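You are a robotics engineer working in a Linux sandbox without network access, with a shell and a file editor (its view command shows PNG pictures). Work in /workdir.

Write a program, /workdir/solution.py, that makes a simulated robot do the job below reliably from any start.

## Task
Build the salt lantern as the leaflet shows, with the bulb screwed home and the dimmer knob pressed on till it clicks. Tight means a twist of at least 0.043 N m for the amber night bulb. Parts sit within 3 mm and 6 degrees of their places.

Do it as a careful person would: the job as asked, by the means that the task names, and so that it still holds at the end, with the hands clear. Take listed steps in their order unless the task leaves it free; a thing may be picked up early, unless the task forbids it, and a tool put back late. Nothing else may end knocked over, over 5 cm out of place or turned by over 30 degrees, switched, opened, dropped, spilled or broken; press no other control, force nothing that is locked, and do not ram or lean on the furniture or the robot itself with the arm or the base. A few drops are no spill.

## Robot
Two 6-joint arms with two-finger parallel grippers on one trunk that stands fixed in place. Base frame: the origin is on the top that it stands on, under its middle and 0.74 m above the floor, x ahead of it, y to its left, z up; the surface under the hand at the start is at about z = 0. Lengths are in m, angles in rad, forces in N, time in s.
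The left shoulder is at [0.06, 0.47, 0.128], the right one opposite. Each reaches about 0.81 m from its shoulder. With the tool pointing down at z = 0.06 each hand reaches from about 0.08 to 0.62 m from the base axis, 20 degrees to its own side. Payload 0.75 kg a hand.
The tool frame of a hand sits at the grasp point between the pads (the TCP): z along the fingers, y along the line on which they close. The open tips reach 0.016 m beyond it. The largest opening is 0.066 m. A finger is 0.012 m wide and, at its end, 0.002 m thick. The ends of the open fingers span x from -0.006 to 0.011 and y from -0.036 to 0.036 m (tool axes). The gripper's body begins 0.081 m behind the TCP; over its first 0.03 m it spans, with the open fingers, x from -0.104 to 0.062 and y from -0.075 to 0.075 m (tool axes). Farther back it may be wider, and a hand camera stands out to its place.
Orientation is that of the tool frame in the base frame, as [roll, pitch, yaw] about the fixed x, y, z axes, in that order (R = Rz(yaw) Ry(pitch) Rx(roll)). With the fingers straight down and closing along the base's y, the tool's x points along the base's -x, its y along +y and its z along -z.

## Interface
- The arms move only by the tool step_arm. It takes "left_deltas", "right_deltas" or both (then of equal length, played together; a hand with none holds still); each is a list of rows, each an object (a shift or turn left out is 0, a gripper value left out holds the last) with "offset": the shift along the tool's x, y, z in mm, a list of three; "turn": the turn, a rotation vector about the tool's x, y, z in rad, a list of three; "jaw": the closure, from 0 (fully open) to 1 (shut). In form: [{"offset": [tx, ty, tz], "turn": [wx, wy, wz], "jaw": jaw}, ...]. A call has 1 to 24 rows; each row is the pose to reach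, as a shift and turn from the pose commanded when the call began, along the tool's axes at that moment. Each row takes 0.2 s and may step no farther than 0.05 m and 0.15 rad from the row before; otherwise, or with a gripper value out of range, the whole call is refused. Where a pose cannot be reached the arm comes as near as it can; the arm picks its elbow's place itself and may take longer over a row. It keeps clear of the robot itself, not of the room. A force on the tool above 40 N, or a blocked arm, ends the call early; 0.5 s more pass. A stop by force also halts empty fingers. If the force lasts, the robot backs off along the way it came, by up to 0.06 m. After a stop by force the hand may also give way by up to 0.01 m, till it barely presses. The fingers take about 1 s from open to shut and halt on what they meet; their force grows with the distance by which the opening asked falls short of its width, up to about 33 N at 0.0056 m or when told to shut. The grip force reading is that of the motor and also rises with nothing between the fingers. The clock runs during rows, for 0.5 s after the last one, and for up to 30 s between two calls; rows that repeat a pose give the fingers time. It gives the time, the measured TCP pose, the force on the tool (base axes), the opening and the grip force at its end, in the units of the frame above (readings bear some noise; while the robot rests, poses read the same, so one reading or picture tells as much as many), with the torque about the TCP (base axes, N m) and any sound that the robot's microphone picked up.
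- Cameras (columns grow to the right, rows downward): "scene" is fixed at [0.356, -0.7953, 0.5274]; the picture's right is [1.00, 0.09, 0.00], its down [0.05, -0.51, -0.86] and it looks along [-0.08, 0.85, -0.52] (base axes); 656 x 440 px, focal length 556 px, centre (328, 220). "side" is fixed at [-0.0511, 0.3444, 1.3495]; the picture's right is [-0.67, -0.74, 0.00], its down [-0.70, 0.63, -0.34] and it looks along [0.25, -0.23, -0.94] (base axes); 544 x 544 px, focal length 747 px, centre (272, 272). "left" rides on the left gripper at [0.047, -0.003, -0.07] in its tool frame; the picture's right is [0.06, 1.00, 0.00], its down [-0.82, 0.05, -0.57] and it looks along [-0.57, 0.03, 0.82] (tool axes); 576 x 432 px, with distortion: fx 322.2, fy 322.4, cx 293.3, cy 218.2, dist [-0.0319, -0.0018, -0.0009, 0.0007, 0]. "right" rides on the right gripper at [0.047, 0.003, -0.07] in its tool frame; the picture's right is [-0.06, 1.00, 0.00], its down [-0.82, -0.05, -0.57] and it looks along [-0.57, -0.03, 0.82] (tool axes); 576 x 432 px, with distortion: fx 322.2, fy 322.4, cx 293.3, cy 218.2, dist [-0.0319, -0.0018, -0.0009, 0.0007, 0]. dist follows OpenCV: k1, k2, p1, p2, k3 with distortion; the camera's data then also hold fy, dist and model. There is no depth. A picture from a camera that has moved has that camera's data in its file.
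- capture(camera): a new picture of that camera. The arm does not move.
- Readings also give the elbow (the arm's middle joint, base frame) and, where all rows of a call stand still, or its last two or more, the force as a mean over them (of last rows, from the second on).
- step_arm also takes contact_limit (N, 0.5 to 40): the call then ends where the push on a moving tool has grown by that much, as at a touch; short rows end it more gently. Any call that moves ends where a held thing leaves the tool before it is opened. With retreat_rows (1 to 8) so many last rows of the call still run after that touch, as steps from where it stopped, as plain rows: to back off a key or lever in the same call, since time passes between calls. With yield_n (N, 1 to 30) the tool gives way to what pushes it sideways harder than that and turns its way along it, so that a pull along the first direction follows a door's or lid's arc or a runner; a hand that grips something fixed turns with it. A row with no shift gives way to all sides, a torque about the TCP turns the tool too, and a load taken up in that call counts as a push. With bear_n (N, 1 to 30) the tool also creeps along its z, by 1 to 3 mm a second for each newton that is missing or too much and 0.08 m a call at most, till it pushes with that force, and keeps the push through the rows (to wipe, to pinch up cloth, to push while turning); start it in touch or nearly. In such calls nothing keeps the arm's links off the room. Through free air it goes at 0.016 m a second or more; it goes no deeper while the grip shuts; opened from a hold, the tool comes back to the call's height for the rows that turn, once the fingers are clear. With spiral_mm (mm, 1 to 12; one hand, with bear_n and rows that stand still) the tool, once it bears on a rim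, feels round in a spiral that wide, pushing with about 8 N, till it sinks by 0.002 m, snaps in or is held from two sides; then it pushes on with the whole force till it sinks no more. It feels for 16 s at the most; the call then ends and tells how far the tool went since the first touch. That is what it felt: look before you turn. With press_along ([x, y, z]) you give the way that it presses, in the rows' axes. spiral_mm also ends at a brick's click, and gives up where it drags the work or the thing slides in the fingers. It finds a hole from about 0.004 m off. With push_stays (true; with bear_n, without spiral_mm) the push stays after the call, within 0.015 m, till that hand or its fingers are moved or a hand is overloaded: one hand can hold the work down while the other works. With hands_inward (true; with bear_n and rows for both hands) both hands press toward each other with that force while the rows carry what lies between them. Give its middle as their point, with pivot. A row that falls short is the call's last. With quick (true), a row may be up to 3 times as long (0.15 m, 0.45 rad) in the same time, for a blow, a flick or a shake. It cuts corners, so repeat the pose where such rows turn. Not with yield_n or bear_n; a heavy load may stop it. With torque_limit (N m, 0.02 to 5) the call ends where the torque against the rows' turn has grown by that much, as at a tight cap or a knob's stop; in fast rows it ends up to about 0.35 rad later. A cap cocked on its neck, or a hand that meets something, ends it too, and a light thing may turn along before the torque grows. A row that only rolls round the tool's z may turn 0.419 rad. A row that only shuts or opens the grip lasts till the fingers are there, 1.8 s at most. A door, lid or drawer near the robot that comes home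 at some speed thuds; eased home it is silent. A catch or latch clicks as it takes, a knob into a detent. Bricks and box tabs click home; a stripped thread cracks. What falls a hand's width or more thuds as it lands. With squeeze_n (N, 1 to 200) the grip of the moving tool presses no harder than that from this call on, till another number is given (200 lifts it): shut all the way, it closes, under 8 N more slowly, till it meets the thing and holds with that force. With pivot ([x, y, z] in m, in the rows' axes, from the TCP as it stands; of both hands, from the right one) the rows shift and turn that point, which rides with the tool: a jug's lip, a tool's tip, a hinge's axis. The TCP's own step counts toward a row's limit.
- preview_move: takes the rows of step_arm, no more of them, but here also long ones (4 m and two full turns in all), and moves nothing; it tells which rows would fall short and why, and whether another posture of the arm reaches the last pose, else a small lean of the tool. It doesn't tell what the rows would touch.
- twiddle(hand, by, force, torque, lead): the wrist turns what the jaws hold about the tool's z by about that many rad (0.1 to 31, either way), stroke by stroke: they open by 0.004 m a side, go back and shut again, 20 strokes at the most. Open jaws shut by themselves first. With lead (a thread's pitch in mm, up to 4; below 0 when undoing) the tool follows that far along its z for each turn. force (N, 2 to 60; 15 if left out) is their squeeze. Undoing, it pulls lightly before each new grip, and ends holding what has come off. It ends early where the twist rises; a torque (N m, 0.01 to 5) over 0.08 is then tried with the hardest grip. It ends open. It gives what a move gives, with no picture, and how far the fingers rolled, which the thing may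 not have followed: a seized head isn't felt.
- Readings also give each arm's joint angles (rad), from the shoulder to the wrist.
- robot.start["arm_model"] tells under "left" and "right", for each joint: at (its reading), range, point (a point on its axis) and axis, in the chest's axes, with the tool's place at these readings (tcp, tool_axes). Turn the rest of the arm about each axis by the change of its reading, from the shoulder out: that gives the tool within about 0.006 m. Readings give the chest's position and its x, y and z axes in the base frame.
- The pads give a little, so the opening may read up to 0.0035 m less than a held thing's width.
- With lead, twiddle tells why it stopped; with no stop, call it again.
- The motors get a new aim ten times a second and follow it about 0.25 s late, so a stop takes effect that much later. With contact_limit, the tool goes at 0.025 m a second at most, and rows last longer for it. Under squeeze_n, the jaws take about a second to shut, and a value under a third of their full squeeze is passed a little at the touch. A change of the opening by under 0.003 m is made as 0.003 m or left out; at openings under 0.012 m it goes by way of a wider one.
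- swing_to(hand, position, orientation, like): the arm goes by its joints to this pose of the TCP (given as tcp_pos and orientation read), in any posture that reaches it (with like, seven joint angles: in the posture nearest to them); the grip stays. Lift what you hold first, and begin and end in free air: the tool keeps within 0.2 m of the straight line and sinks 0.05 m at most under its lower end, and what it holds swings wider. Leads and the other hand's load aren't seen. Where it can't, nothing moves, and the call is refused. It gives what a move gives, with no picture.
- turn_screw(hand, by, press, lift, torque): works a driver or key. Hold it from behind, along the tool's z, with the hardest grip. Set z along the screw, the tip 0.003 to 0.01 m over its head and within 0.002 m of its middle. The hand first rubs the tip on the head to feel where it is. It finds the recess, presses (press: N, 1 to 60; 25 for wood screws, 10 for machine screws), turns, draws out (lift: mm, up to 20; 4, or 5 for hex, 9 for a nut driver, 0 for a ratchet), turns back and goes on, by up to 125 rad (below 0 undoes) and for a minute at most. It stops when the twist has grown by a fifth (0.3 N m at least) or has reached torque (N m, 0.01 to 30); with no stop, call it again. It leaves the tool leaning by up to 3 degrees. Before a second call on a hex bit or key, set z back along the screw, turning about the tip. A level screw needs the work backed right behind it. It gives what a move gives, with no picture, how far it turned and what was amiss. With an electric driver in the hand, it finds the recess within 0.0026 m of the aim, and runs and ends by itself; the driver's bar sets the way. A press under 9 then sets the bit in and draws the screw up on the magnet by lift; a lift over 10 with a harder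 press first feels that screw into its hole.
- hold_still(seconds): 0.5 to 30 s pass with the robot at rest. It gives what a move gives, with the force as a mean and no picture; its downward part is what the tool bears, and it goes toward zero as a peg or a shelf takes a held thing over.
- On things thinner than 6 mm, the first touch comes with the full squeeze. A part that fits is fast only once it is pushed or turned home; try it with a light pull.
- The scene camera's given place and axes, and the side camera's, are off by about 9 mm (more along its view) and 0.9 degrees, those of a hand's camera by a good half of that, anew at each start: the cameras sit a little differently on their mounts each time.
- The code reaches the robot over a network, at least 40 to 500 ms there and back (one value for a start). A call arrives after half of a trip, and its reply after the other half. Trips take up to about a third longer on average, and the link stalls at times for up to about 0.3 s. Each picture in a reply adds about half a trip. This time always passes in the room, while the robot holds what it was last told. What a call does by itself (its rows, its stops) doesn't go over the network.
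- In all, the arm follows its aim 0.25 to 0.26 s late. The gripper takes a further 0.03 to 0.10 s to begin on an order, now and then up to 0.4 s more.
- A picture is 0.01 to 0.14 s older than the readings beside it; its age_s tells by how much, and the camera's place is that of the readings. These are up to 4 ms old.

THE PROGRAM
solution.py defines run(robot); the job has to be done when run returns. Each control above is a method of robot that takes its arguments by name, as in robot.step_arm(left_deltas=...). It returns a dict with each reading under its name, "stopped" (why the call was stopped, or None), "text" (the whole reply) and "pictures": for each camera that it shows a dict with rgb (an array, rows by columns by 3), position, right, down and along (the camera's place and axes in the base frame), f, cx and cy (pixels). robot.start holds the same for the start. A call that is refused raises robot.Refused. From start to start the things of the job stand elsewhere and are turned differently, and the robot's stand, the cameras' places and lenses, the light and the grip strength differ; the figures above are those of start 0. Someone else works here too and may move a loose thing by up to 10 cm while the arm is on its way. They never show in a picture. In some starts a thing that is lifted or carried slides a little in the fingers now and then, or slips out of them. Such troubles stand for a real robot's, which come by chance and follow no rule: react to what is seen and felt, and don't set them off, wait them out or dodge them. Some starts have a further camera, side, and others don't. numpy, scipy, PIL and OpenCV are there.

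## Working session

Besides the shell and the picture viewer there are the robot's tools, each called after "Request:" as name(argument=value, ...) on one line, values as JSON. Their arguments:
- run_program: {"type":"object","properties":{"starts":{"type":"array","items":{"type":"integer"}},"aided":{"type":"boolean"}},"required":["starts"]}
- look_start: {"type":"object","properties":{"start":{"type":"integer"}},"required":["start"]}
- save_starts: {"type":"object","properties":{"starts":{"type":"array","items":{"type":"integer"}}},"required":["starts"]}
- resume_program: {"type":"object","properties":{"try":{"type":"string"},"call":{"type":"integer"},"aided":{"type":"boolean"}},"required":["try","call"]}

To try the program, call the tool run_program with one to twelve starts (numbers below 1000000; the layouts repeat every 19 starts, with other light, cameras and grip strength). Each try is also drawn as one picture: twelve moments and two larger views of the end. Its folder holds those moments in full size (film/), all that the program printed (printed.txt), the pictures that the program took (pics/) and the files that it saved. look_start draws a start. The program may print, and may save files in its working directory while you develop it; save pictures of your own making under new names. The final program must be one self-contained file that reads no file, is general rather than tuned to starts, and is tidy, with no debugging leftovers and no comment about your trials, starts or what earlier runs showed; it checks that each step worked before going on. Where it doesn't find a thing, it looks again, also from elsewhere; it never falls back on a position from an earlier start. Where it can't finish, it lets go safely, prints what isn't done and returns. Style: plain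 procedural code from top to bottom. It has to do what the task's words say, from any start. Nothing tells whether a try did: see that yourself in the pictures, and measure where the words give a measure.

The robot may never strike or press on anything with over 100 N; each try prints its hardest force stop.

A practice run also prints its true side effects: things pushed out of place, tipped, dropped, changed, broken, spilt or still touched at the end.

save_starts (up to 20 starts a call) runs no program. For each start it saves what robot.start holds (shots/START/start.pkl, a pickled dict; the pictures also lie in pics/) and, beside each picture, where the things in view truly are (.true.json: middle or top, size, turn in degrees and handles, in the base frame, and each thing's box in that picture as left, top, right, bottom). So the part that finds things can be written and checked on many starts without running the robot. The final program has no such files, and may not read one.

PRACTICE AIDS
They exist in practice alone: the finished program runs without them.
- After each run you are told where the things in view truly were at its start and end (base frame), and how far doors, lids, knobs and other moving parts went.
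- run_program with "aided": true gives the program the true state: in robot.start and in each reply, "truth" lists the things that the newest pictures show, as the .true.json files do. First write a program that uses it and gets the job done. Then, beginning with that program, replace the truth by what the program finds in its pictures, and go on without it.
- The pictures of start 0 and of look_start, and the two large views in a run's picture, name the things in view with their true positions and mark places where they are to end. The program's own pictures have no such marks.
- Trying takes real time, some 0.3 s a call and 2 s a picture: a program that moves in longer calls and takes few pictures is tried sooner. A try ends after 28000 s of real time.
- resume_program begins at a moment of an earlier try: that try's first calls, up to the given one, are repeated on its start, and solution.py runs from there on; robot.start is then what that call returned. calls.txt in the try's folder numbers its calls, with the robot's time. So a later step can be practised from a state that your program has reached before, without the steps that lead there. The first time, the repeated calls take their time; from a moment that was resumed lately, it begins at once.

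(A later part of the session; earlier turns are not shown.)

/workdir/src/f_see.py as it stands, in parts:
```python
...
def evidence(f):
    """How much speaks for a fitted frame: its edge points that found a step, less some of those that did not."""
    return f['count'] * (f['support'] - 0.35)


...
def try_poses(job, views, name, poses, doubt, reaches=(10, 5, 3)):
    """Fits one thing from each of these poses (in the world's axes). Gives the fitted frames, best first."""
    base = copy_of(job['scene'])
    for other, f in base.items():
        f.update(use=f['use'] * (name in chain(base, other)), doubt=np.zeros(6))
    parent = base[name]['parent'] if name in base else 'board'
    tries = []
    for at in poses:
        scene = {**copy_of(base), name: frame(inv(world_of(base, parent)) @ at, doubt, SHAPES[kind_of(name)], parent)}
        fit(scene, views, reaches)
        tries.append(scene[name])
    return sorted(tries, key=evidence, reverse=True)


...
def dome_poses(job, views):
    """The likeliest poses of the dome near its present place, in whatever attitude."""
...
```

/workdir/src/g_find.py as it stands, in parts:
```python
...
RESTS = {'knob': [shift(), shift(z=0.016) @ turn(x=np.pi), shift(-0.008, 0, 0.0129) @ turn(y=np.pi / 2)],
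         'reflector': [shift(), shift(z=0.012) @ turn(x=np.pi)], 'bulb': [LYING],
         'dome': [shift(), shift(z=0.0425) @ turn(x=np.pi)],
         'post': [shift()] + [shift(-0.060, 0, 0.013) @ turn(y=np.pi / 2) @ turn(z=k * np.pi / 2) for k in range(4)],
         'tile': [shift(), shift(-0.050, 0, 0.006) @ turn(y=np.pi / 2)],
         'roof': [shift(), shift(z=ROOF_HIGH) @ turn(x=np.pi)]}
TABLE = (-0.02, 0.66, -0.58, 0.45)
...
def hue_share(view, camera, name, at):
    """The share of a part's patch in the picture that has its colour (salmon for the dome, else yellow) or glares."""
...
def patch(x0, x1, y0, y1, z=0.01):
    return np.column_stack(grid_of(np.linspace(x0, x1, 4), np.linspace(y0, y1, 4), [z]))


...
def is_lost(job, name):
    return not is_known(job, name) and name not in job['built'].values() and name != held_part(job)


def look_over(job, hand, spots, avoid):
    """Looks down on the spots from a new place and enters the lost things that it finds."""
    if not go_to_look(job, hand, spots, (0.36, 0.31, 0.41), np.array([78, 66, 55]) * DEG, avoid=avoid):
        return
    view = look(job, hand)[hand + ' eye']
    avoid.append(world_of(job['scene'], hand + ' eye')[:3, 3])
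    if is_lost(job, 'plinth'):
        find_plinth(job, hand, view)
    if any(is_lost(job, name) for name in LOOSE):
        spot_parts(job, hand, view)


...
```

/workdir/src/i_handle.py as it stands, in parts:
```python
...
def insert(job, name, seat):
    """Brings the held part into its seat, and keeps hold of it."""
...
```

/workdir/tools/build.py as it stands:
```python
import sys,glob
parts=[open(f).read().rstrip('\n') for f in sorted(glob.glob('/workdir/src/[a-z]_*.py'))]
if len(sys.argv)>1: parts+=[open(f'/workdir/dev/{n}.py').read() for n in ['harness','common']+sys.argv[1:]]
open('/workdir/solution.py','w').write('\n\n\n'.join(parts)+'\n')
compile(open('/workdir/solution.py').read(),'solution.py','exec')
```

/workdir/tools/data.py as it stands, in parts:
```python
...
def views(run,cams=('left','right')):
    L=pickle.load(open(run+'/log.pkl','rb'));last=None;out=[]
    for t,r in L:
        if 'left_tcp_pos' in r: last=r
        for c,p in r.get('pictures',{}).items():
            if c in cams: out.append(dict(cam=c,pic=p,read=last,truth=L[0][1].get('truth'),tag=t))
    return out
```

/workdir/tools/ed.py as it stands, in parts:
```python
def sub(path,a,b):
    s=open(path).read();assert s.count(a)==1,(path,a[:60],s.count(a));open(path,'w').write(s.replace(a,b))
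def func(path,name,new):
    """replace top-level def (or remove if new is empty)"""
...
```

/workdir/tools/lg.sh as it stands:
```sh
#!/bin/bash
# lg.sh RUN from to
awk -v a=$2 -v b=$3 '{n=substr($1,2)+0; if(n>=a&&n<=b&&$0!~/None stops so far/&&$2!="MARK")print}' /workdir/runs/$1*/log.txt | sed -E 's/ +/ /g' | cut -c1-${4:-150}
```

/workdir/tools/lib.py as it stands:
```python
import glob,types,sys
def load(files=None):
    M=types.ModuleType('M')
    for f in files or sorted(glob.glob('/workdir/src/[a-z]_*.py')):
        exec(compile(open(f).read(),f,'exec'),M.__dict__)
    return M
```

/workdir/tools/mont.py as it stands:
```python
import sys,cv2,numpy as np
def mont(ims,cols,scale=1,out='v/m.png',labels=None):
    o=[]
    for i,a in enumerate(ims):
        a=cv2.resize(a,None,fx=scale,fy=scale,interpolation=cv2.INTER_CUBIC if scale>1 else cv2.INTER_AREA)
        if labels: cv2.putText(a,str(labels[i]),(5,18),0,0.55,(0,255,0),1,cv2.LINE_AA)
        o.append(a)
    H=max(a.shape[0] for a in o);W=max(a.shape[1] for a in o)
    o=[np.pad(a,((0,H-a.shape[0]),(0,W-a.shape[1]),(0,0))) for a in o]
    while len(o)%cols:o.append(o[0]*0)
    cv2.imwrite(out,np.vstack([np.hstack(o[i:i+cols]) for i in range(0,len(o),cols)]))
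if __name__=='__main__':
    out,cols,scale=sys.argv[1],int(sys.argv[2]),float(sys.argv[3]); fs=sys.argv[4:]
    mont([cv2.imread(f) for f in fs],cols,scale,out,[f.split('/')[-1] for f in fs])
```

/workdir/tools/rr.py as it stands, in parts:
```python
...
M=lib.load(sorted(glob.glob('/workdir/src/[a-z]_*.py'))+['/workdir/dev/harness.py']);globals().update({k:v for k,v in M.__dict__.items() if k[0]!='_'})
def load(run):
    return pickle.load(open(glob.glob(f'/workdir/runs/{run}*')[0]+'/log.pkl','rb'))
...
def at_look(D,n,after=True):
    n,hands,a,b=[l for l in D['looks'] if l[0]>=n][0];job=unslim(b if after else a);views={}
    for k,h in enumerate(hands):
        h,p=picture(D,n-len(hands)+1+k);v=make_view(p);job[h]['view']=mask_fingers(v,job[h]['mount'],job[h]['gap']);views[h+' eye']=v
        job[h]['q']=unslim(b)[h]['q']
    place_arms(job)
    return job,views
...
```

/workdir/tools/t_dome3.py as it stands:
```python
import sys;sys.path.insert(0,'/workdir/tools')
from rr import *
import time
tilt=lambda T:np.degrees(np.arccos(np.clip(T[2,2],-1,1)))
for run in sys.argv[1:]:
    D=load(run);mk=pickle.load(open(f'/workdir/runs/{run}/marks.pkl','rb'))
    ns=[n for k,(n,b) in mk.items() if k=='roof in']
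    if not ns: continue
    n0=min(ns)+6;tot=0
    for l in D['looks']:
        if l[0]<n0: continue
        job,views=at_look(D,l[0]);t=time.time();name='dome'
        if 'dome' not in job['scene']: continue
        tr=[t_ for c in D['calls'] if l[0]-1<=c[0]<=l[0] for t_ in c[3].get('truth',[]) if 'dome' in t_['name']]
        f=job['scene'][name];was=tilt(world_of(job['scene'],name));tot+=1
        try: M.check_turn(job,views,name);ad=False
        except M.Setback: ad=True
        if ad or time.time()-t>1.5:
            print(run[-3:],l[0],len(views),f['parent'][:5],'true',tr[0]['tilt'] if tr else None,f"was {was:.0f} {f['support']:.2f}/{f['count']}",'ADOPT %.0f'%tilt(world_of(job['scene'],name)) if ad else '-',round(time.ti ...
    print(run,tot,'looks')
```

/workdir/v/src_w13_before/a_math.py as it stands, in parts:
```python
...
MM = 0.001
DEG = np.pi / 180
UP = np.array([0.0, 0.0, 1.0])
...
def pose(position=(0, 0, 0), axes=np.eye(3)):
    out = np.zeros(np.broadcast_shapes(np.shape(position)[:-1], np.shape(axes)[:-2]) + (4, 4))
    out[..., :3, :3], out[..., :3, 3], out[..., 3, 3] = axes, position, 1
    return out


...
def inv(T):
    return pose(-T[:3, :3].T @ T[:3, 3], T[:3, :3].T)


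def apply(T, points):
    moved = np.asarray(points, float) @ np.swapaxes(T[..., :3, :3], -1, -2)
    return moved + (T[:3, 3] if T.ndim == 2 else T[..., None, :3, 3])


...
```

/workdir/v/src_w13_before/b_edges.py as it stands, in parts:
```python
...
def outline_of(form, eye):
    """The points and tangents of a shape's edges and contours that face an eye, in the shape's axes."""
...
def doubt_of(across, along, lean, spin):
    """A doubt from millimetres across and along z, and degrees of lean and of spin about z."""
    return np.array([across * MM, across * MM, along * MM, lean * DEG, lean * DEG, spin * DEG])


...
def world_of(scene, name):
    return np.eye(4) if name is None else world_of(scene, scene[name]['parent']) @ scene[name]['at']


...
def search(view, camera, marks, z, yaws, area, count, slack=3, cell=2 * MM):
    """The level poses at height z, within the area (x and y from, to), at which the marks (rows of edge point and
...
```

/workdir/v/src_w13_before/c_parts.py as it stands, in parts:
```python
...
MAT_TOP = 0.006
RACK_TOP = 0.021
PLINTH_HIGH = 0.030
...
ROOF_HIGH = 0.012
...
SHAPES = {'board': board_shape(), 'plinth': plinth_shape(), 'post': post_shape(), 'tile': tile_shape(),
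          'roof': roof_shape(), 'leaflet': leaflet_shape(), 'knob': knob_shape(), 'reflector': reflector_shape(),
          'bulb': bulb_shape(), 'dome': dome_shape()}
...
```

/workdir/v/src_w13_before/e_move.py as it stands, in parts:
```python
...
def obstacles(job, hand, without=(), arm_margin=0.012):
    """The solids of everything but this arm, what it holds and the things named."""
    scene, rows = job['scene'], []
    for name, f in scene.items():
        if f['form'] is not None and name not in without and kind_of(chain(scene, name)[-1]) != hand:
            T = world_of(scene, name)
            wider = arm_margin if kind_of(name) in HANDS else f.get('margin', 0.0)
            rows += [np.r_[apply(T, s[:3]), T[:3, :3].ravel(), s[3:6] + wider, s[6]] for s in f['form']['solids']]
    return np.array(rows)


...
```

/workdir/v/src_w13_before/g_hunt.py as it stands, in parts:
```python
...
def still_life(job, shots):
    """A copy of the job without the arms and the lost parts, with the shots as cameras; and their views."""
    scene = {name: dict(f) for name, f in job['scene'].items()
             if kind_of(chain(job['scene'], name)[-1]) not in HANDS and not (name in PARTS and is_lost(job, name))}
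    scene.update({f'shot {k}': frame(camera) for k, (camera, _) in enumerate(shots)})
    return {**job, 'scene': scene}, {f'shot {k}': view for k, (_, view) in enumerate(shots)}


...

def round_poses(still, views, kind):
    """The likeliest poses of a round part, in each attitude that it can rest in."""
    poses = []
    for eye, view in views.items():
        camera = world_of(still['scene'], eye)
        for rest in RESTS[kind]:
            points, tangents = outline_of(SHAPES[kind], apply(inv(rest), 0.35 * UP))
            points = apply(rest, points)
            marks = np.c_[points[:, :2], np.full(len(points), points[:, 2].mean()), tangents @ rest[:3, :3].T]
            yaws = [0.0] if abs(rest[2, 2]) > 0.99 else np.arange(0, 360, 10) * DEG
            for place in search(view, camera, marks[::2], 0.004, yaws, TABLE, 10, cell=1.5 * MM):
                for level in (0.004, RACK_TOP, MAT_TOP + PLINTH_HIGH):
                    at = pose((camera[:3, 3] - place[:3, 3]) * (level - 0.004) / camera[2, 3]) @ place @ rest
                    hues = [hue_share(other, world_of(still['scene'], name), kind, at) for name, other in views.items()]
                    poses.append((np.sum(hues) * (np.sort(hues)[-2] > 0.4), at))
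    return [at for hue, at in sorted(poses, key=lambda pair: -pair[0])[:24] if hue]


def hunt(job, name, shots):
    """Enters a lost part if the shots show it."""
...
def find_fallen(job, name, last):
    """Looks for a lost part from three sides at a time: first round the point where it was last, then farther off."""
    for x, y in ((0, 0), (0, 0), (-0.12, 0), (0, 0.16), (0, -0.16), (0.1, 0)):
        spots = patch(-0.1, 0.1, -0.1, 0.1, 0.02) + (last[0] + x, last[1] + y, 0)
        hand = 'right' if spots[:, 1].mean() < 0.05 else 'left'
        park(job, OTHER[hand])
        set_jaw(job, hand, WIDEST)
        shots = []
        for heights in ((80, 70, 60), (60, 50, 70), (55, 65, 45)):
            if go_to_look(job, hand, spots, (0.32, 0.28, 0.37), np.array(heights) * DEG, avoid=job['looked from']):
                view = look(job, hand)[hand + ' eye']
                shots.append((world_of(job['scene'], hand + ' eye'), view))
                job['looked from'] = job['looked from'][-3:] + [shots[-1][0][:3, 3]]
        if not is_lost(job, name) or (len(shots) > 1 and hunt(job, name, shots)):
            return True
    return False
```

View /workdir/v/a.png

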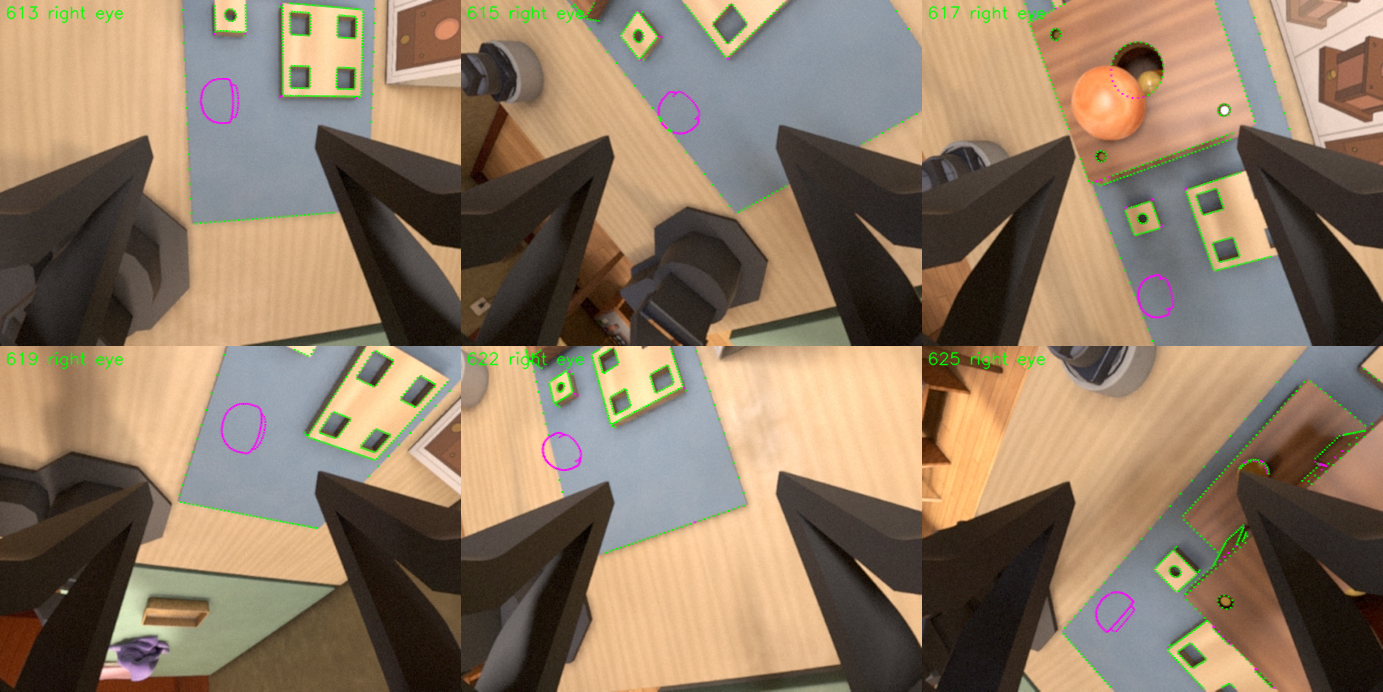

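```bash
cd /workdir && python3 - <<'E'
import sys;sys.path.insert(0,'tools')
from ed import *
sub('src/e_move.py',"""    \"\"\"The solids of everything but this arm, what it holds and the things named.\"\"\"
    scene, rows = job['scene'], []
""","""    \"\"\"The solids of everything but this arm, what it holds and the things named. An arm keeps well off the built-in
    roof while the dome is lost, since it may lie there.\"\"\"
    scene, rows = job['scene'], []
""")
sub('src/e_move.py',"""else f.get('margin', 0.0)
""","""else f.get('margin', 0.0)
            if hand and name == 'roof' and is_roofed(job) and is_lost(job, 'dome'):
                wider = 0.045
""")
sub('src/g_find.py',"""def look_over(job""","""def is_roofed(job):
    return 'roof' in job['built'].values()


def look_over(job""")
func('src/g_hunt.py','round_poses','''def round_poses(still, views, kind):
    """The likeliest poses of a round part, in each attitude that it can rest in and at each level that can bear it."""
    storeys = [(0.004, RACK_TOP, MAT_TOP + PLINTH_HIGH)]
    if is_roofed(still):
        storeys.append((world_of(still['scene'], 'roof')[2, 3] + ROOF_HIGH,))
    poses = []
    for (eye, view), rest, levels in product(views.items(), RESTS[kind], storeys):
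        camera = world_of(still['scene'], eye)
        points, tangents = outline_of(SHAPES[kind], apply(inv(rest), 0.35 * UP))
        points = apply(rest, points)
        marks = np.c_[points[:, :2], np.full(len(points), points[:, 2].mean()), tangents @ rest[:3, :3].T]
        yaws = [0.0] if abs(rest[2, 2]) > 0.99 else np.arange(0, 360, 10) * DEG
        for place, level in product(search(view, camera, marks[::2], levels[0], yaws, TABLE, 10, cell=1.5 * MM), levels):
            at = pose((camera[:3, 3] - place[:3, 3]) * (level - levels[0]) / camera[2, 3]) @ place @ rest
            hues = [hue_share(other, world_of(still['scene'], name), kind, at) for name, other in views.items()]
            poses.append((np.sum(hues) * (np.sort(hues)[-2] > 0.4), at))
    return [at for hue, at in sorted(poses, key=lambda pair: -pair[0])[:24 * len(storeys)] if hue]
''')
sub('src/g_hunt.py',"""    \"\"\"Looks for a lost part from three sides at a time: first round the point where it was last, then farther off.\"\"\"
    for x, y in ((0, 0), (0, 0), (-0.12, 0), (0, 0.16), (0, -0.16), (0.1, 0)):
        spots = patch(-0.1, 0.1, -0.1, 0.1, 0.02) + (last[0] + x, last[1] + y, 0)
""","""    \"\"\"Looks for a lost part from three sides at a time: round the point where it was last, on the lantern's roof, and
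    farther off.\"\"\"
    centres = [(last[0] + x, last[1] + y, 0) for x, y in ((0, 0), (0, 0), (-0.12, 0), (0, 0.16), (0, -0.16), (0.1, 0))]
    if is_roofed(job):
        centres.insert(1, world_of(job['scene'], 'roof')[:3, 3])
    for centre in centres:
        spots = patch(-0.1, 0.1, -0.1, 0.1, 0.02) + centre
""")
E
head -30 src/a_math.py; grep -n "product" src/*.py; sed -n 1,40p tools/t_drops.py
```

```text
import numpy as np
import cv2
from scipy.spatial.transform import Rotation

MM = 0.001
DEG = np.pi / 180
UP = np.array([0.0, 0.0, 1.0])


class Setback(Exception):
    """A check has failed; the step is to be taken up again."""


def demand(condition, complaint):
    if not condition:
        raise Setback(complaint)


# ---------------------------------------------------------------- poses (4 x 4 matrices)

def unit(v):
    v = np.asarray(v, float)
    return v / (np.linalg.norm(v, axis=-1, keepdims=True) + 1e-12)


def wrap(angle, period=2 * np.pi):
    return (angle + period / 2) % period - period / 2


def rot(vector):
src/g_hunt.py:104:    for (eye, view), rest, levels in product(views.items(), RESTS[kind], storeys):
src/g_hunt.py:110:        for place, level in product(search(view, camera, marks[::2], levels[0], yaws, TABLE, 10, cell=1.5 * MM), levels):
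import sys,pickle,glob,re,numpy as np
np.set_printoptions(precision=0,suppress=True,linewidth=200)
n_all=0
for d in sorted(glob.glob('runs/0[12]*')):
    try: L=open(d+'/log.txt').read().split('\n')
    except: continue
    picks=[(int(l[1:l.index(']')]),l.split('PICK ')[1][:14]) for l in L if 'PICK' in l]
    drops=sorted({int(l[1:l.index(']')]) for l in L if 'slipped out' in l})
    if len(picks)>10: n_all+=1
    if not drops: continue
    D=pickle.load(open(d+'/log.pkl','rb'));C={c[0]:c for c in D['calls']}
    for n in drops:
        p=[p for p in picks if p[0]<n]
        if not p: continue
        h='left' if 'left' in p[-1][1] else 'right';r=C[n][3]
        print(d[5:],n,p[-1],np.array(r[h+'_tcp_pos'])*1e3,str(r['stopped'])[:20])
print(n_all)
```

```bash
cd /workdir && sed -i '1s/^import numpy as np$/from itertools import product\n\nimport numpy as np/' src/a_math.py && head -6 src/a_math.py && cat > tools/t_hunt.py <<'E'
import sys;sys.path.insert(0,'/workdir/tools')
from rr import *
import time
D=load(sys.argv[1]);ls=[l[0] for l in D['looks'] if len(l[1])==1 and int(sys.argv[2])<=l[0]<=int(sys.argv[3])]
for i in range(0,len(ls)-2,3):
    shots=[]
    for n in ls[i:i+3]:
        job,views=at_look(D,n);(e,v),=views.items();shots.append((world_of(job['scene'],e),v))
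    if 'dome' in job['scene']: job['scene']['dome']['missing']=True
    t=time.time();ok=M.hunt(job,'dome',shots)
    print(ls[i:i+3],ok,np.round(world_of(job['scene'],'dome')[:3,2:].T,3).tolist() if ok else '',round(time.time()-t,1),flush=True)
E
(OMP_NUM_THREADS=1 python3 tools/t_hunt.py 042_start219 625 780 > v/d1.txt 2>&1 & OMP_NUM_THREADS=1 python3 tools/t_hunt.py 042_start219 780 930 > v/d2.txt 2>&1; wait); cat v/d1.txt v/d2.txt
```

```text
from itertools import product

import numpy as np
import cv2
from scipy.spatial.transform import Rotation

[625, 627, 631] False  1.9
[633, 636, 638] False  2.9
[640, 643, 647] False  2.3
[651, 654, 659] False  2.2
[661, 666, 669] False  1.6
[671, 674, 676] False  2.2
[678, 681, 683] False  1.8
[685, 688, 690] False  2.6
[693, 696, 698] False  2.1
[701, 705, 707] False  2.2
[709, 711, 713] False  2.2
[715, 717, 720] False  1.8
[723, 725, 729] False  2.2
[731, 734, 736] False  3.2
[738, 741, 745] False  2.6
[749, 752, 757] False  2.3
[760, 765, 768] False  2.0
[771, 774, 777] False  2.4
[782, 784, 787] False  2.1
[790, 793, 796] False  2.6
[799, 801, 803] False  1.9
[806, 808, 810] False  2.6
[812, 814, 816] False  2.3
[819, 821, 823] False  2.0
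[825, 829, 831] False  1.9
[835, 837, 839] False  2.0
[842, 844, 846] False  2.8
[849, 854, 856] False  2.4
[861, 863, 866] False  2.4
[869, 871, 874] False  1.8
[878, 880, 883] False  1.9
[886, 888, 890] False  2.8
[893, 895, 898] False  1.7
[901, 903, 905] False  2.1
[907, 910, 912] False  2.3
[914, 917, 920] True [[0.042, -0.34, -0.94], [0.191, 0.063, 0.062]] 2.0
[922, 925, 927] False  1.8
```

```bash
cd /workdir && python3 tools/build.py lay full res; echo "RUN,LABEL='040_start219','step 21'" >> solution.py
```

```text
(no output)
```

Request:
resume_program(try="040_start219", call=606, aided=true)

```text
start 219: the program ran to its end; ended at 1968 s after 151 calls; force stops 0; side effects: none; picture: runs/043_start219/film.png
truly, at the start (base frame, m): lantern plinth middle [0.289, 0.003, 0.034], turned -90.0 degrees; brass reflector middle [0.195, -0.248, 0.012], turned 176.0 degrees; grooved post middle [0.323, -0.147, 0.069], turned -90.0 degrees; grooved post middle [0.323, -0.217, 0.069], turned -90.0 degrees; grooved post middle [0.393, -0.146, 0.069], turned -90.0 degrees; grooved post middle [0.393, -0.216, 0.069], turned -90.0 degrees; salt tile middle [0.23, 0.177, 0.056], turned -90.0 degrees; salt tile middle [0.28, 0.178, 0.056], turned -90.0 degrees; salt tile middle [0.33, 0.178, 0.056], turned -90.0 degrees; salt tile middle [0.38, 0.178, 0.056], turned -90.0 degrees; lantern roof middle [0.284, 0.338, 0.026], turned -90.0 degrees; salt dome middle [0.207, -0.366, 0.027], turned 171.0 degrees; amber night bulb middle [0.103, -0.128, 0.013], turned 47.0 degrees; brass dimmer knob middle [0.388, -0.265, 0.014], turned -15.0 degrees; project board middle [0.307, 0.003, 0.011], turned -90.0 degrees; lantern leaflet middle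 [0.567, -0.008, 0.133], turned -90.0 degrees
truly, at the end (base frame, m): lantern plinth middle [0.288, 0.004, 0.034], turned -89.0 degrees; grooved post middle [0.253, -0.05, 0.085], turned -179.0 degrees; grooved post middle [0.36, 0.06, 0.085], turned 1.0 degrees; grooved post middle [0.361, -0.048, 0.085], turned -89.0 degrees; grooved post middle [0.252, 0.058, 0.085], turned 91.0 degrees; salt tile middle [0.306, -0.051, 0.086], turned -179.0 degrees; salt tile middle [0.25, 0.004, 0.086], turned 90.0 degrees; lantern roof middle [0.306, 0.004, 0.144], turned 1.0 degrees; salt dome middle [0.306, 0.005, 0.163], turned -107.0 degrees; brass dimmer knob middle [0.21, 0.004, 0.044], turned -104.0 degrees
Setback: the dome is not where it was.
Setback: the dome is turned otherwise than it seemed.
The lantern is built.
```

```bash
cd /workdir; tools/lg.sh 043_start219 0 2000 200 | head -70
```

```text
[606] PICK dome right tilt 20 z 18
[610] eye dome [-0. -0. 0. -0. 0. -0.] 0.00/72
[610] SETBACK dome the dome is not where it was
[677] PICK dome left tilt -150 z 18
[681] eye dome [-0.2 0.1 3.5 0.9 0.2 0. ] 0.76/124
[683] eye dome [ 0.2 0.3 0.8 -0.4 -0.1 -0. ] 0.73/131
[686] got [ 0.9 0. -0.7] F [-0.9 0.1 6.3] gap 52.4
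[688] look off slip [ 0.5 -0.1 -1.6 0.9 -1. -0.4] 0.72/113
[691] look ('left',) [False] dome:0.70/112
[691] look off slip [ 0.6 0.2 -1.6 -3.3 0.3 -2.3] 0.70/112
[691] PICK dome right tilt -10 z 18
[695] eye dome [ 1.3 -0.9 -1.2 -0.2 0.4 0. ] 0.79/67
[697] eye dome [-4.4 4. -7.3 -0.2 0.7 -0. ] 0.74/64
[700] got [ 0.3 0. -0.9] F [-1.2 -4.6 0. ] gap 52.4
[703] look off slip [ 2.8 0.2 -1.6 -2.4 -21.3 0.8] 0.78/60
[711] carry off [-0.6 0.9 -1.6 -0. 0.2 0.2] F [-1.9 -5.1 -3.6] gap 52.4
[712] carry off [ 0.7 -0.3 -1.1 0.1 0.1 -0.2] F [-1.2 -2. -2. ] gap 52.4
[714] look off [-0.3 -0.5 -0.8 1.1 2.5 -2.4] slip [ 2.9 0.1 -1.7 -3.9 -23.4 2.9] 0.52/138
[714] SETBACK dome the dome is turned otherwise than it seemed
[719] look off slip [-0.2 0.1 0. 0.1 -5.6 1. ] 0.89/72
[719] PICK dome left tilt 10 z 18
[723] eye dome [ 1.2 0.8 -0.8 0. -0.1 -0. ] 0.97/74
[725] eye dome [ 0.3 0.3 -0.1 0.1 -0.5 0. ] 0.94/70
[728] got [-0.6 0. -0.1] F [-0. 2.9 0.2] gap 53.3
[731] look off slip [ 0.5 -0.2 0.4 -1.5 1.4 0.2] 0.97/60
[737] carry off [ 0.7 -1.4 -4.7 -0.6 -0.3 -0.2] F [-2. 3.1 -3. ] gap 53.3
[738] carry off [ 0.4 0.6 -2.7 -0.2 0.2 -0.2] F [-1.8 4.4 -3.8] gap 53.3
[740] look off [ 1. 0.1 -2.9 -1.1 -2.5 0.4] slip [ 0.5 -0.2 0.3 -4. 0.5 -0.9] 0.95/149
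[741] carry off [ 1.9 -1.5 -8.3 -1.2 -0.9 -0.2] F [ 1.8 -3.9 0.1] gap 53.3
[742] carry off [-0.6 -0.3 -0.7 -0.2 0.1 -0. ] F [-1.8 4.3 -3.4] gap 53.3
[744] look off [-0.5 -0. -0.6 0.2 -0. -0.8] slip [ 0.5 -0.2 0.2 -4.1 0.9 -0.2] 0.96/147
[745] carry off [ 0.5 -0.3 0.3 0.3 -0.1 -0.2] F [-2.5 3.9 -2.2] gap 53.3
[747] look off [-0. 0.3 0.6 1.2 0.5 -0.9] slip [ 0.4 -0.2 0.3 -3.7 1.8 0.6] 0.98/132
[747] ENTER dome True 6.40
[748] carry off [-0.3 -0. 2.3 0.3 0.2 -0.1] F [-1.3 3.6 0.2] gap 53.3
[750] look off [-0.1 -0.4 2.1 -1.1 -0.7 0.2] slip [ 0.5 -0.2 0.3 -4.5 0.4 0.3] 0.95/132
[754] BUILT dome 0 [-0.3 -0.6 1. -1.2 -0. 0. ] 0.97/160
[757] END cpu 95.08
```

View /workdir/runs/043_start219/film.png

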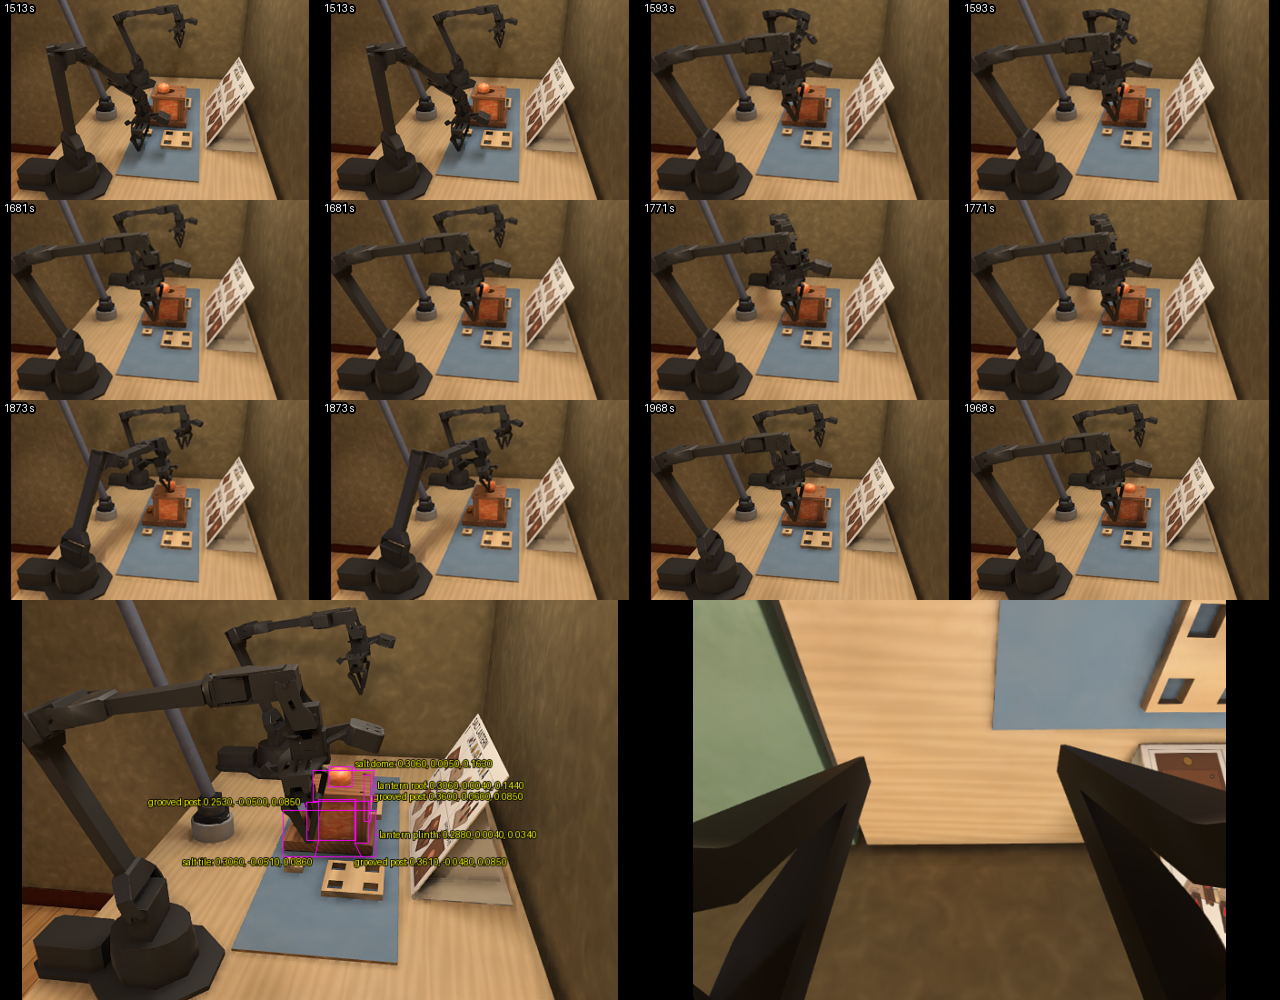

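```bash
cd /workdir && cat > tools/t_dome4.py <<'E'
import sys;sys.path.insert(0,'/workdir/tools')
from rr import *
tilt=lambda T:np.degrees(np.arccos(np.clip(T[2,2],-1,1)))
D=load(sys.argv[1])
for n in map(int,sys.argv[2:]):
    job,views=at_look(D,n);name='dome'
    tr=[t_ for c in D['calls'] if n-1<=c[0]<=n for t_ in c[3].get('truth',[]) if 'dome' in t_['name']]
    at=world_of(job['scene'],name);par=world_of(job['scene'],job['scene'][name]['parent'])
    same=try_poses(job,views,name,[at],doubt_of(2,3,2,0),(10,6,3))[0]
    others=try_poses(job,views,name,M.dome_poses(job,views),doubt_of(3,3,8,0),(6,4,3))
    s=lambda f:f"{tilt(par@f['at']):.0f} {f['support']:.2f}/{f['count']}"
    print(n,'true',tr[0]['tilt'] if tr else None,'| same',s(same),'| others',', '.join(map(s,others[:6])))
E
python3 tools/t_dome4.py 043_start219 681 683 688 691 695 697 703 714; python3 - <<'E'
import sys;sys.path.insert(0,'/workdir/tools')
from rr import *
D=load('043_start219');print([l[0] for l in D['looks'] if 650<l[0]<690])
E
python3 tools/rr.py 043_start219 672 674 676 681 683 688 -c 3 -s 0.8
```

```text
681 true 0 | same 174 0.76/124 | others 34 0.98/82, 30 0.96/82, 29 0.96/81, 27 0.96/81, 14 0.96/80, 22 0.94/82
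683 true 0 | same 175 0.75/139 | others 35 0.99/82, 46 0.92/90, 42 0.96/82, 16 0.97/80, 16 0.97/80, 10 0.97/79
688 true 1 | same 170 0.72/112 | others 28 1.00/59, 16 1.00/59, 32 1.00/59, 35 0.97/62, 9 1.00/58, 26 1.00/58
691 true 126 | same 50 0.67/113 | others 94 0.95/62, 92 0.95/62, 101 0.94/62, 160 0.93/61, 148 0.95/59, 161 0.92/61
695 true 126 | same 50 0.80/66 | others 128 0.92/98, 84 0.81/78, 57 0.78/80, 122 0.74/85, 41 0.76/67, 32 0.79/61
697 true 126 | same 50 0.58/65 | others 128 0.95/97, 113 0.76/83, 48 0.81/69, 90 0.72/78, 55 0.69/83, 16 0.74/65
703 true 126 | same 41 0.88/59 | others 48 0.83/64, 29 0.86/59, 41 0.85/59, 4 0.82/62, 52 0.82/61, 45 0.78/64
714 true 160 | same 3 0.57/136 | others 159 0.88/143, 160 0.83/127, 144 0.68/139, 142 0.68/137, 41 0.57/133, 20 0.56/136
[654, 658, 662, 666, 668, 671, 673, 675, 681, 683, 688]
```

View /workdir/v/a.png

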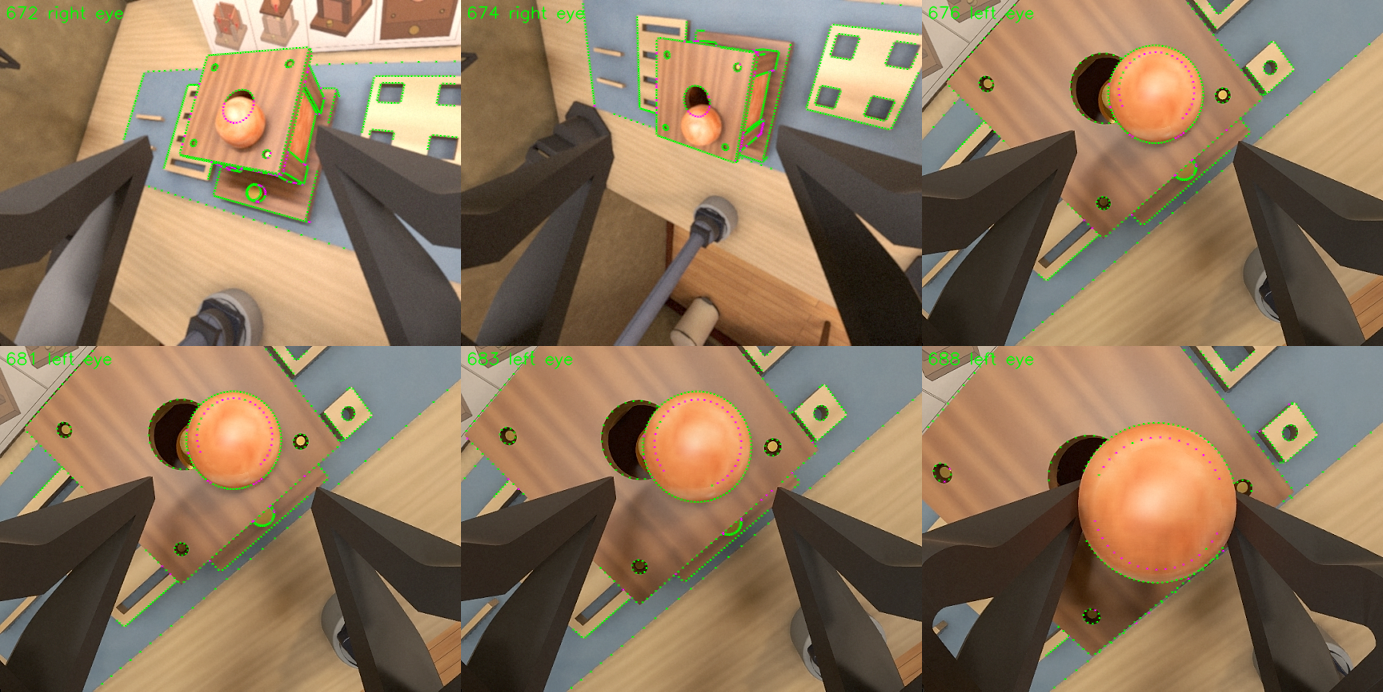

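```bash
cd /workdir && cat > tools/t_hunt2.py <<'E'
import sys;sys.path.insert(0,'/workdir/tools')
from rr import *
tilt=lambda T:np.degrees(np.arccos(np.clip(T[2,2],-1,1)))
def go(run,ns):
    D=load(run);shots=[]
    if ns is None:
        ns=[l[0] for l in D['looks'] if 512<l[0]<=521][:3]
    for n in ns:
        job,views=at_look(D,n);(e,v),=views.items();shots.append((world_of(job['scene'],e),v))
    if 'dome' in job['scene']: job['scene']['dome']['missing']=True
    still,views=M.still_life(job,shots)
    fs=try_poses(still,views,'dome',M.round_poses(still,views,'dome'),doubt_of(4,4,6,0),(8,4,3))
    seen=[]
    for f in fs:
        s=f"{tilt(f['at']):.0f} {f['support']:.2f}/{f['count']} e{evidence(f):.0f} s{f['count']*(f['support']-0.6):.0f} at {np.round(f['at'][:3,3]*1e3)}"
        k=(tilt(f['at'])>90)
        if seen.count(k)<3: seen.append(k);print(run,ns,s)
go('043_start219',[671,673,675]);go('041_start219',None);go('040_start219',None);go('040_start219',[l[0] for l in load('040_start219')['looks'] if 492<l[0]<=501][:3]);go('042_start219',[914,917,920])
E
python3 tools/t_hunt2.py; grep -n "evidence(" src/*.py
```

```text
043_start219 [671, 673, 675] 174 0.78/353 e152 s64 at [-25. -19. 184.]
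043_start219 [671, 673, 675] 170 0.78/347 e151 s64 at [-26. -21. 183.]
043_start219 [671, 673, 675] 9 0.95/247 e148 s86 at [-28. -16. 151.]
043_start219 [671, 673, 675] 2 0.94/249 e147 s85 at [-27. -18. 151.]
043_start219 [671, 673, 675] 177 0.65/342 e102 s17 at [-25. -21. 188.]
043_start219 [671, 673, 675] 4 0.61/249 e65 s3 at [-31. -21. 146.]
041_start219 [516, 519, 521] 164 0.93/307 e177 s100 at [  -9. -104.   56.]
041_start219 [516, 519, 521] 164 0.92/308 e176 s99 at [  -9. -104.   56.]
041_start219 [516, 519, 521] 164 0.92/308 e175 s98 at [  -9. -104.   56.]
041_start219 [516, 519, 521] 11 0.81/253 e116 s53 at [  -9. -105.   25.]
041_start219 [516, 519, 521] 8 0.79/257 e114 s50 at [  -8. -105.   25.]
041_start219 [516, 519, 521] 15 0.72/261 e96 s30 at [  -4. -108.   29.]
040_start219 [516, 518, 521] 164 0.91/288 e160 s88 at [  -9. -104.   57.]
040_start219 [516, 518, 521] 165 0.88/295 e158 s84 at [  -9. -104.   57.]
040_start219 [516, 518, 521] 163 0.89/284 e154 s83 at [  -9. -104.   57.]
040_start219 [516, 518, 521] 13 0.81/233 e107 s49 at [  -9. -105.   24.]
040_start219 [516, 518, 521] 12 0.80/237 e106 s47 at [  -8. -105.   26.]
040_start219 [516, 518, 521] 13 0.81/227 e106 s49 at [  -8. -105.   25.]
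040_start219 [496, 498, 501] 176 0.82/357 e167 s78 at [ -96. -365.   40.]
040_start219 [496, 498, 501] 176 0.81/357 e165 s76 at [ -96. -365.   40.]
040_start219 [496, 498, 501] 2 1.00/249 e162 s100 at [ -95. -366.    7.]
040_start219 [496, 498, 501] 1 1.00/248 e161 s99 at [ -95. -366.    7.]
040_start219 [496, 498, 501] 0 1.00/248 e161 s99 at [ -95. -366.    7.]
040_start219 [496, 498, 501] 177 0.81/343 e159 s73 at [ -96. -365.   40.]
042_start219 [914, 917, 920] 160 0.65/62 e18 s3 at [-111.   59.   62.]
042_start219 [914, 917, 920] 13 0.76/37 e15 s6 at [-109.   58.   18.]
042_start219 [914, 917, 920] 160 0.61/49 e13 s1 at [-107.   62.   50.]
042_start219 [914, 917, 920] 6 0.69/29 e10 s3 at [-102.   61.    5.]
042_start219 [914, 917, 920] 7 0.40/47 e3 s-9 at [-114.   59.   37.]
042_start219 [914, 917, 920] 177 0.26/88 e-8 s-30 at [-46. -67. 196.]
src/f_see.py:57:def evidence(f):
src/f_see.py:83:            if best is None or evidence(scene[eye]) > evidence(best[eye]):
src/f_see.py:202:        if evidence(found) > evidence(best) + 5 and found['support'] > 0.55:
src/f_see.py:231:    if other['support'] > max(0.75, same['support'] + 0.08) and evidence(other) > evidence(same) + 6:
src/f_see.py:337:    scene = max(tries, key=lambda s: evidence(s[eye]))
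src/f_see.py:353:    if best['support'] < 0.65 or best['count'] < 110 or evidence(best) < evidence(second) + 15:
src/g_find.py:92:    for name, f in sorted(found, key=lambda pair: -evidence(pair[1])):
```

```bash
cd /workdir && python3 - <<'E'
import sys;sys.path.insert(0,'tools')
from ed import *
func('src/f_see.py','evidence','''def evidence(f, name=None):
    """How much speaks for a fitted frame: its edge points that found a step, less some of those that did not. More is
    asked of the dome, whose outline fits fairly well in any attitude."""
    return f['count'] * (f['support'] - (0.6 if name == 'dome' else 0.35))
''')
sub('src/f_see.py',"return sorted(tries, key=evidence, reverse=True)","return sorted(tries, key=lambda f: -evidence(f, name))")
sub('src/f_see.py',"and evidence(other) > evidence(same) + 6:","and evidence(other, name) > evidence(same, name) + 6:")
E
python3 tools/t_hunt2.py | awk '!s[$1 $2]++'; (OMP_NUM_THREADS=1 python3 tools/t_dome3.py 040_start219 040_start212 040_start213 040_start214 > v/d1.txt 2>&1 & OMP_NUM_THREADS=1 python3 tools/t_dome3.py 040_start215 040_start216 040_start217 040_start218 040_start220 040_start221 040_start222 040_start223 > v/d2.txt 2>&1; wait); cat v/d1.txt v/d2.txt
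```

```text
043_start219 [671, 673, 675] 9 0.95/247 e148 s86 at [-28. -16. 151.]
041_start219 [516, 519, 521] 164 0.93/307 e177 s100 at [  -9. -104.   56.]
040_start219 [516, 518, 521] 164 0.91/288 e160 s88 at [  -9. -104.   57.]
040_start219 [496, 498, 501] 2 1.00/249 e162 s100 at [ -95. -366.    7.]
042_start219 [914, 917, 920] 13 0.76/37 e15 s6 at [-109.   58.   18.]
219 524 1 board true 163 was 12 0.67/82 ADOPT 163 1.7
219 526 1 board true 163 was 13 0.68/81 ADOPT 163 1.6
219 531 1 right true 163 was 16 0.58/62 ADOPT 163 1.5
219 538 2 right true 149 was 22 0.58/132 ADOPT 149 3.2
219 542 2 right true 173 was 3 0.42/156 ADOPT 174 3.1
219 546 1 right true 171 was 4 0.57/87 ADOPT 172 1.6
219 553 1 board true 180 was 0 0.11/80 ADOPT 30 1.6
219 555 1 board true 180 was 2 0.69/78 ADOPT 178 1.6
219 567 2 right true 173 was 31 0.56/138 ADOPT 175 3.2
219 572 2 right true 139 was 20 0.65/141 ADOPT 140 3.3
219 577 2 right true 116 was 12 0.64/157 ADOPT 113 3.2
219 580 1 right true 116 was 42 0.75/73 - 1.6
219 584 1 board true 116 was 43 0.55/73 ADOPT 115 1.5
219 586 1 board true 116 was 44 0.55/75 ADOPT 116 1.4
219 592 1 right true 133 was 34 0.78/73 - 1.5
219 596 1 board true 133 was 34 0.61/80 ADOPT 132 1.5
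219 598 1 board true 133 was 35 0.61/74 ADOPT 133 1.5
219 603 1 right true 169 was 86 0.82/73 - 1.5
219 610 1 board true 172 was 86 0.49/80 ADOPT 171 1.5
219 612 1 board true 172 was 86 0.52/79 ADOPT 172 1.5
219 615 1 board true 172 was 88 0.65/95 ADOPT 30 1.5
219 619 1 board true 172 was 88 0.55/80 ADOPT 171 1.5
219 621 1 board true 172 was 88 0.51/79 ADOPT 176 1.4
219 624 1 board true 172 was 85 0.64/95 ADOPT 35 1.4
219 628 1 board true 172 was 86 0.49/81 ADOPT 169 1.4
219 630 1 board true 172 was 86 0.57/80 ADOPT 171 1.4
040_start219 33 looks
040_start212 7 looks
040_start213 7 looks
040_start214 7 looks
215 509 1 left true 91 was 106 0.75/102 ADOPT 94 1.6
215 514 1 left true 33 was 45 0.70/101 ADOPT 94 1.5
215 536 2 right true 22 was 2 0.73/129 ADOPT 20 3.0
215 540 2 right true 22 was 1 0.78/133 ADOPT 23 2.9
215 544 2 right true 23 was 5 0.76/132 ADOPT 24 2.9
215 547 2 right true 24 was 0 0.76/131 ADOPT 24 3.0
215 550 2 right true 24 was 4 0.82/132 ADOPT 24 3.1
215 561 1 board true 115 was 88 0.72/69 ADOPT 116 1.5
215 563 1 board true 115 was 91 0.76/74 ADOPT 116 1.5
040_start215 29 looks
216 513 1 board true 0 was 1 0.01/83 - 1.5
040_start216 9 looks
040_start217 7 looks
040_start218 7 looks
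040_start220 7 looks
040_start221 7 looks
040_start222 8 looks
040_start223 7 looks
```

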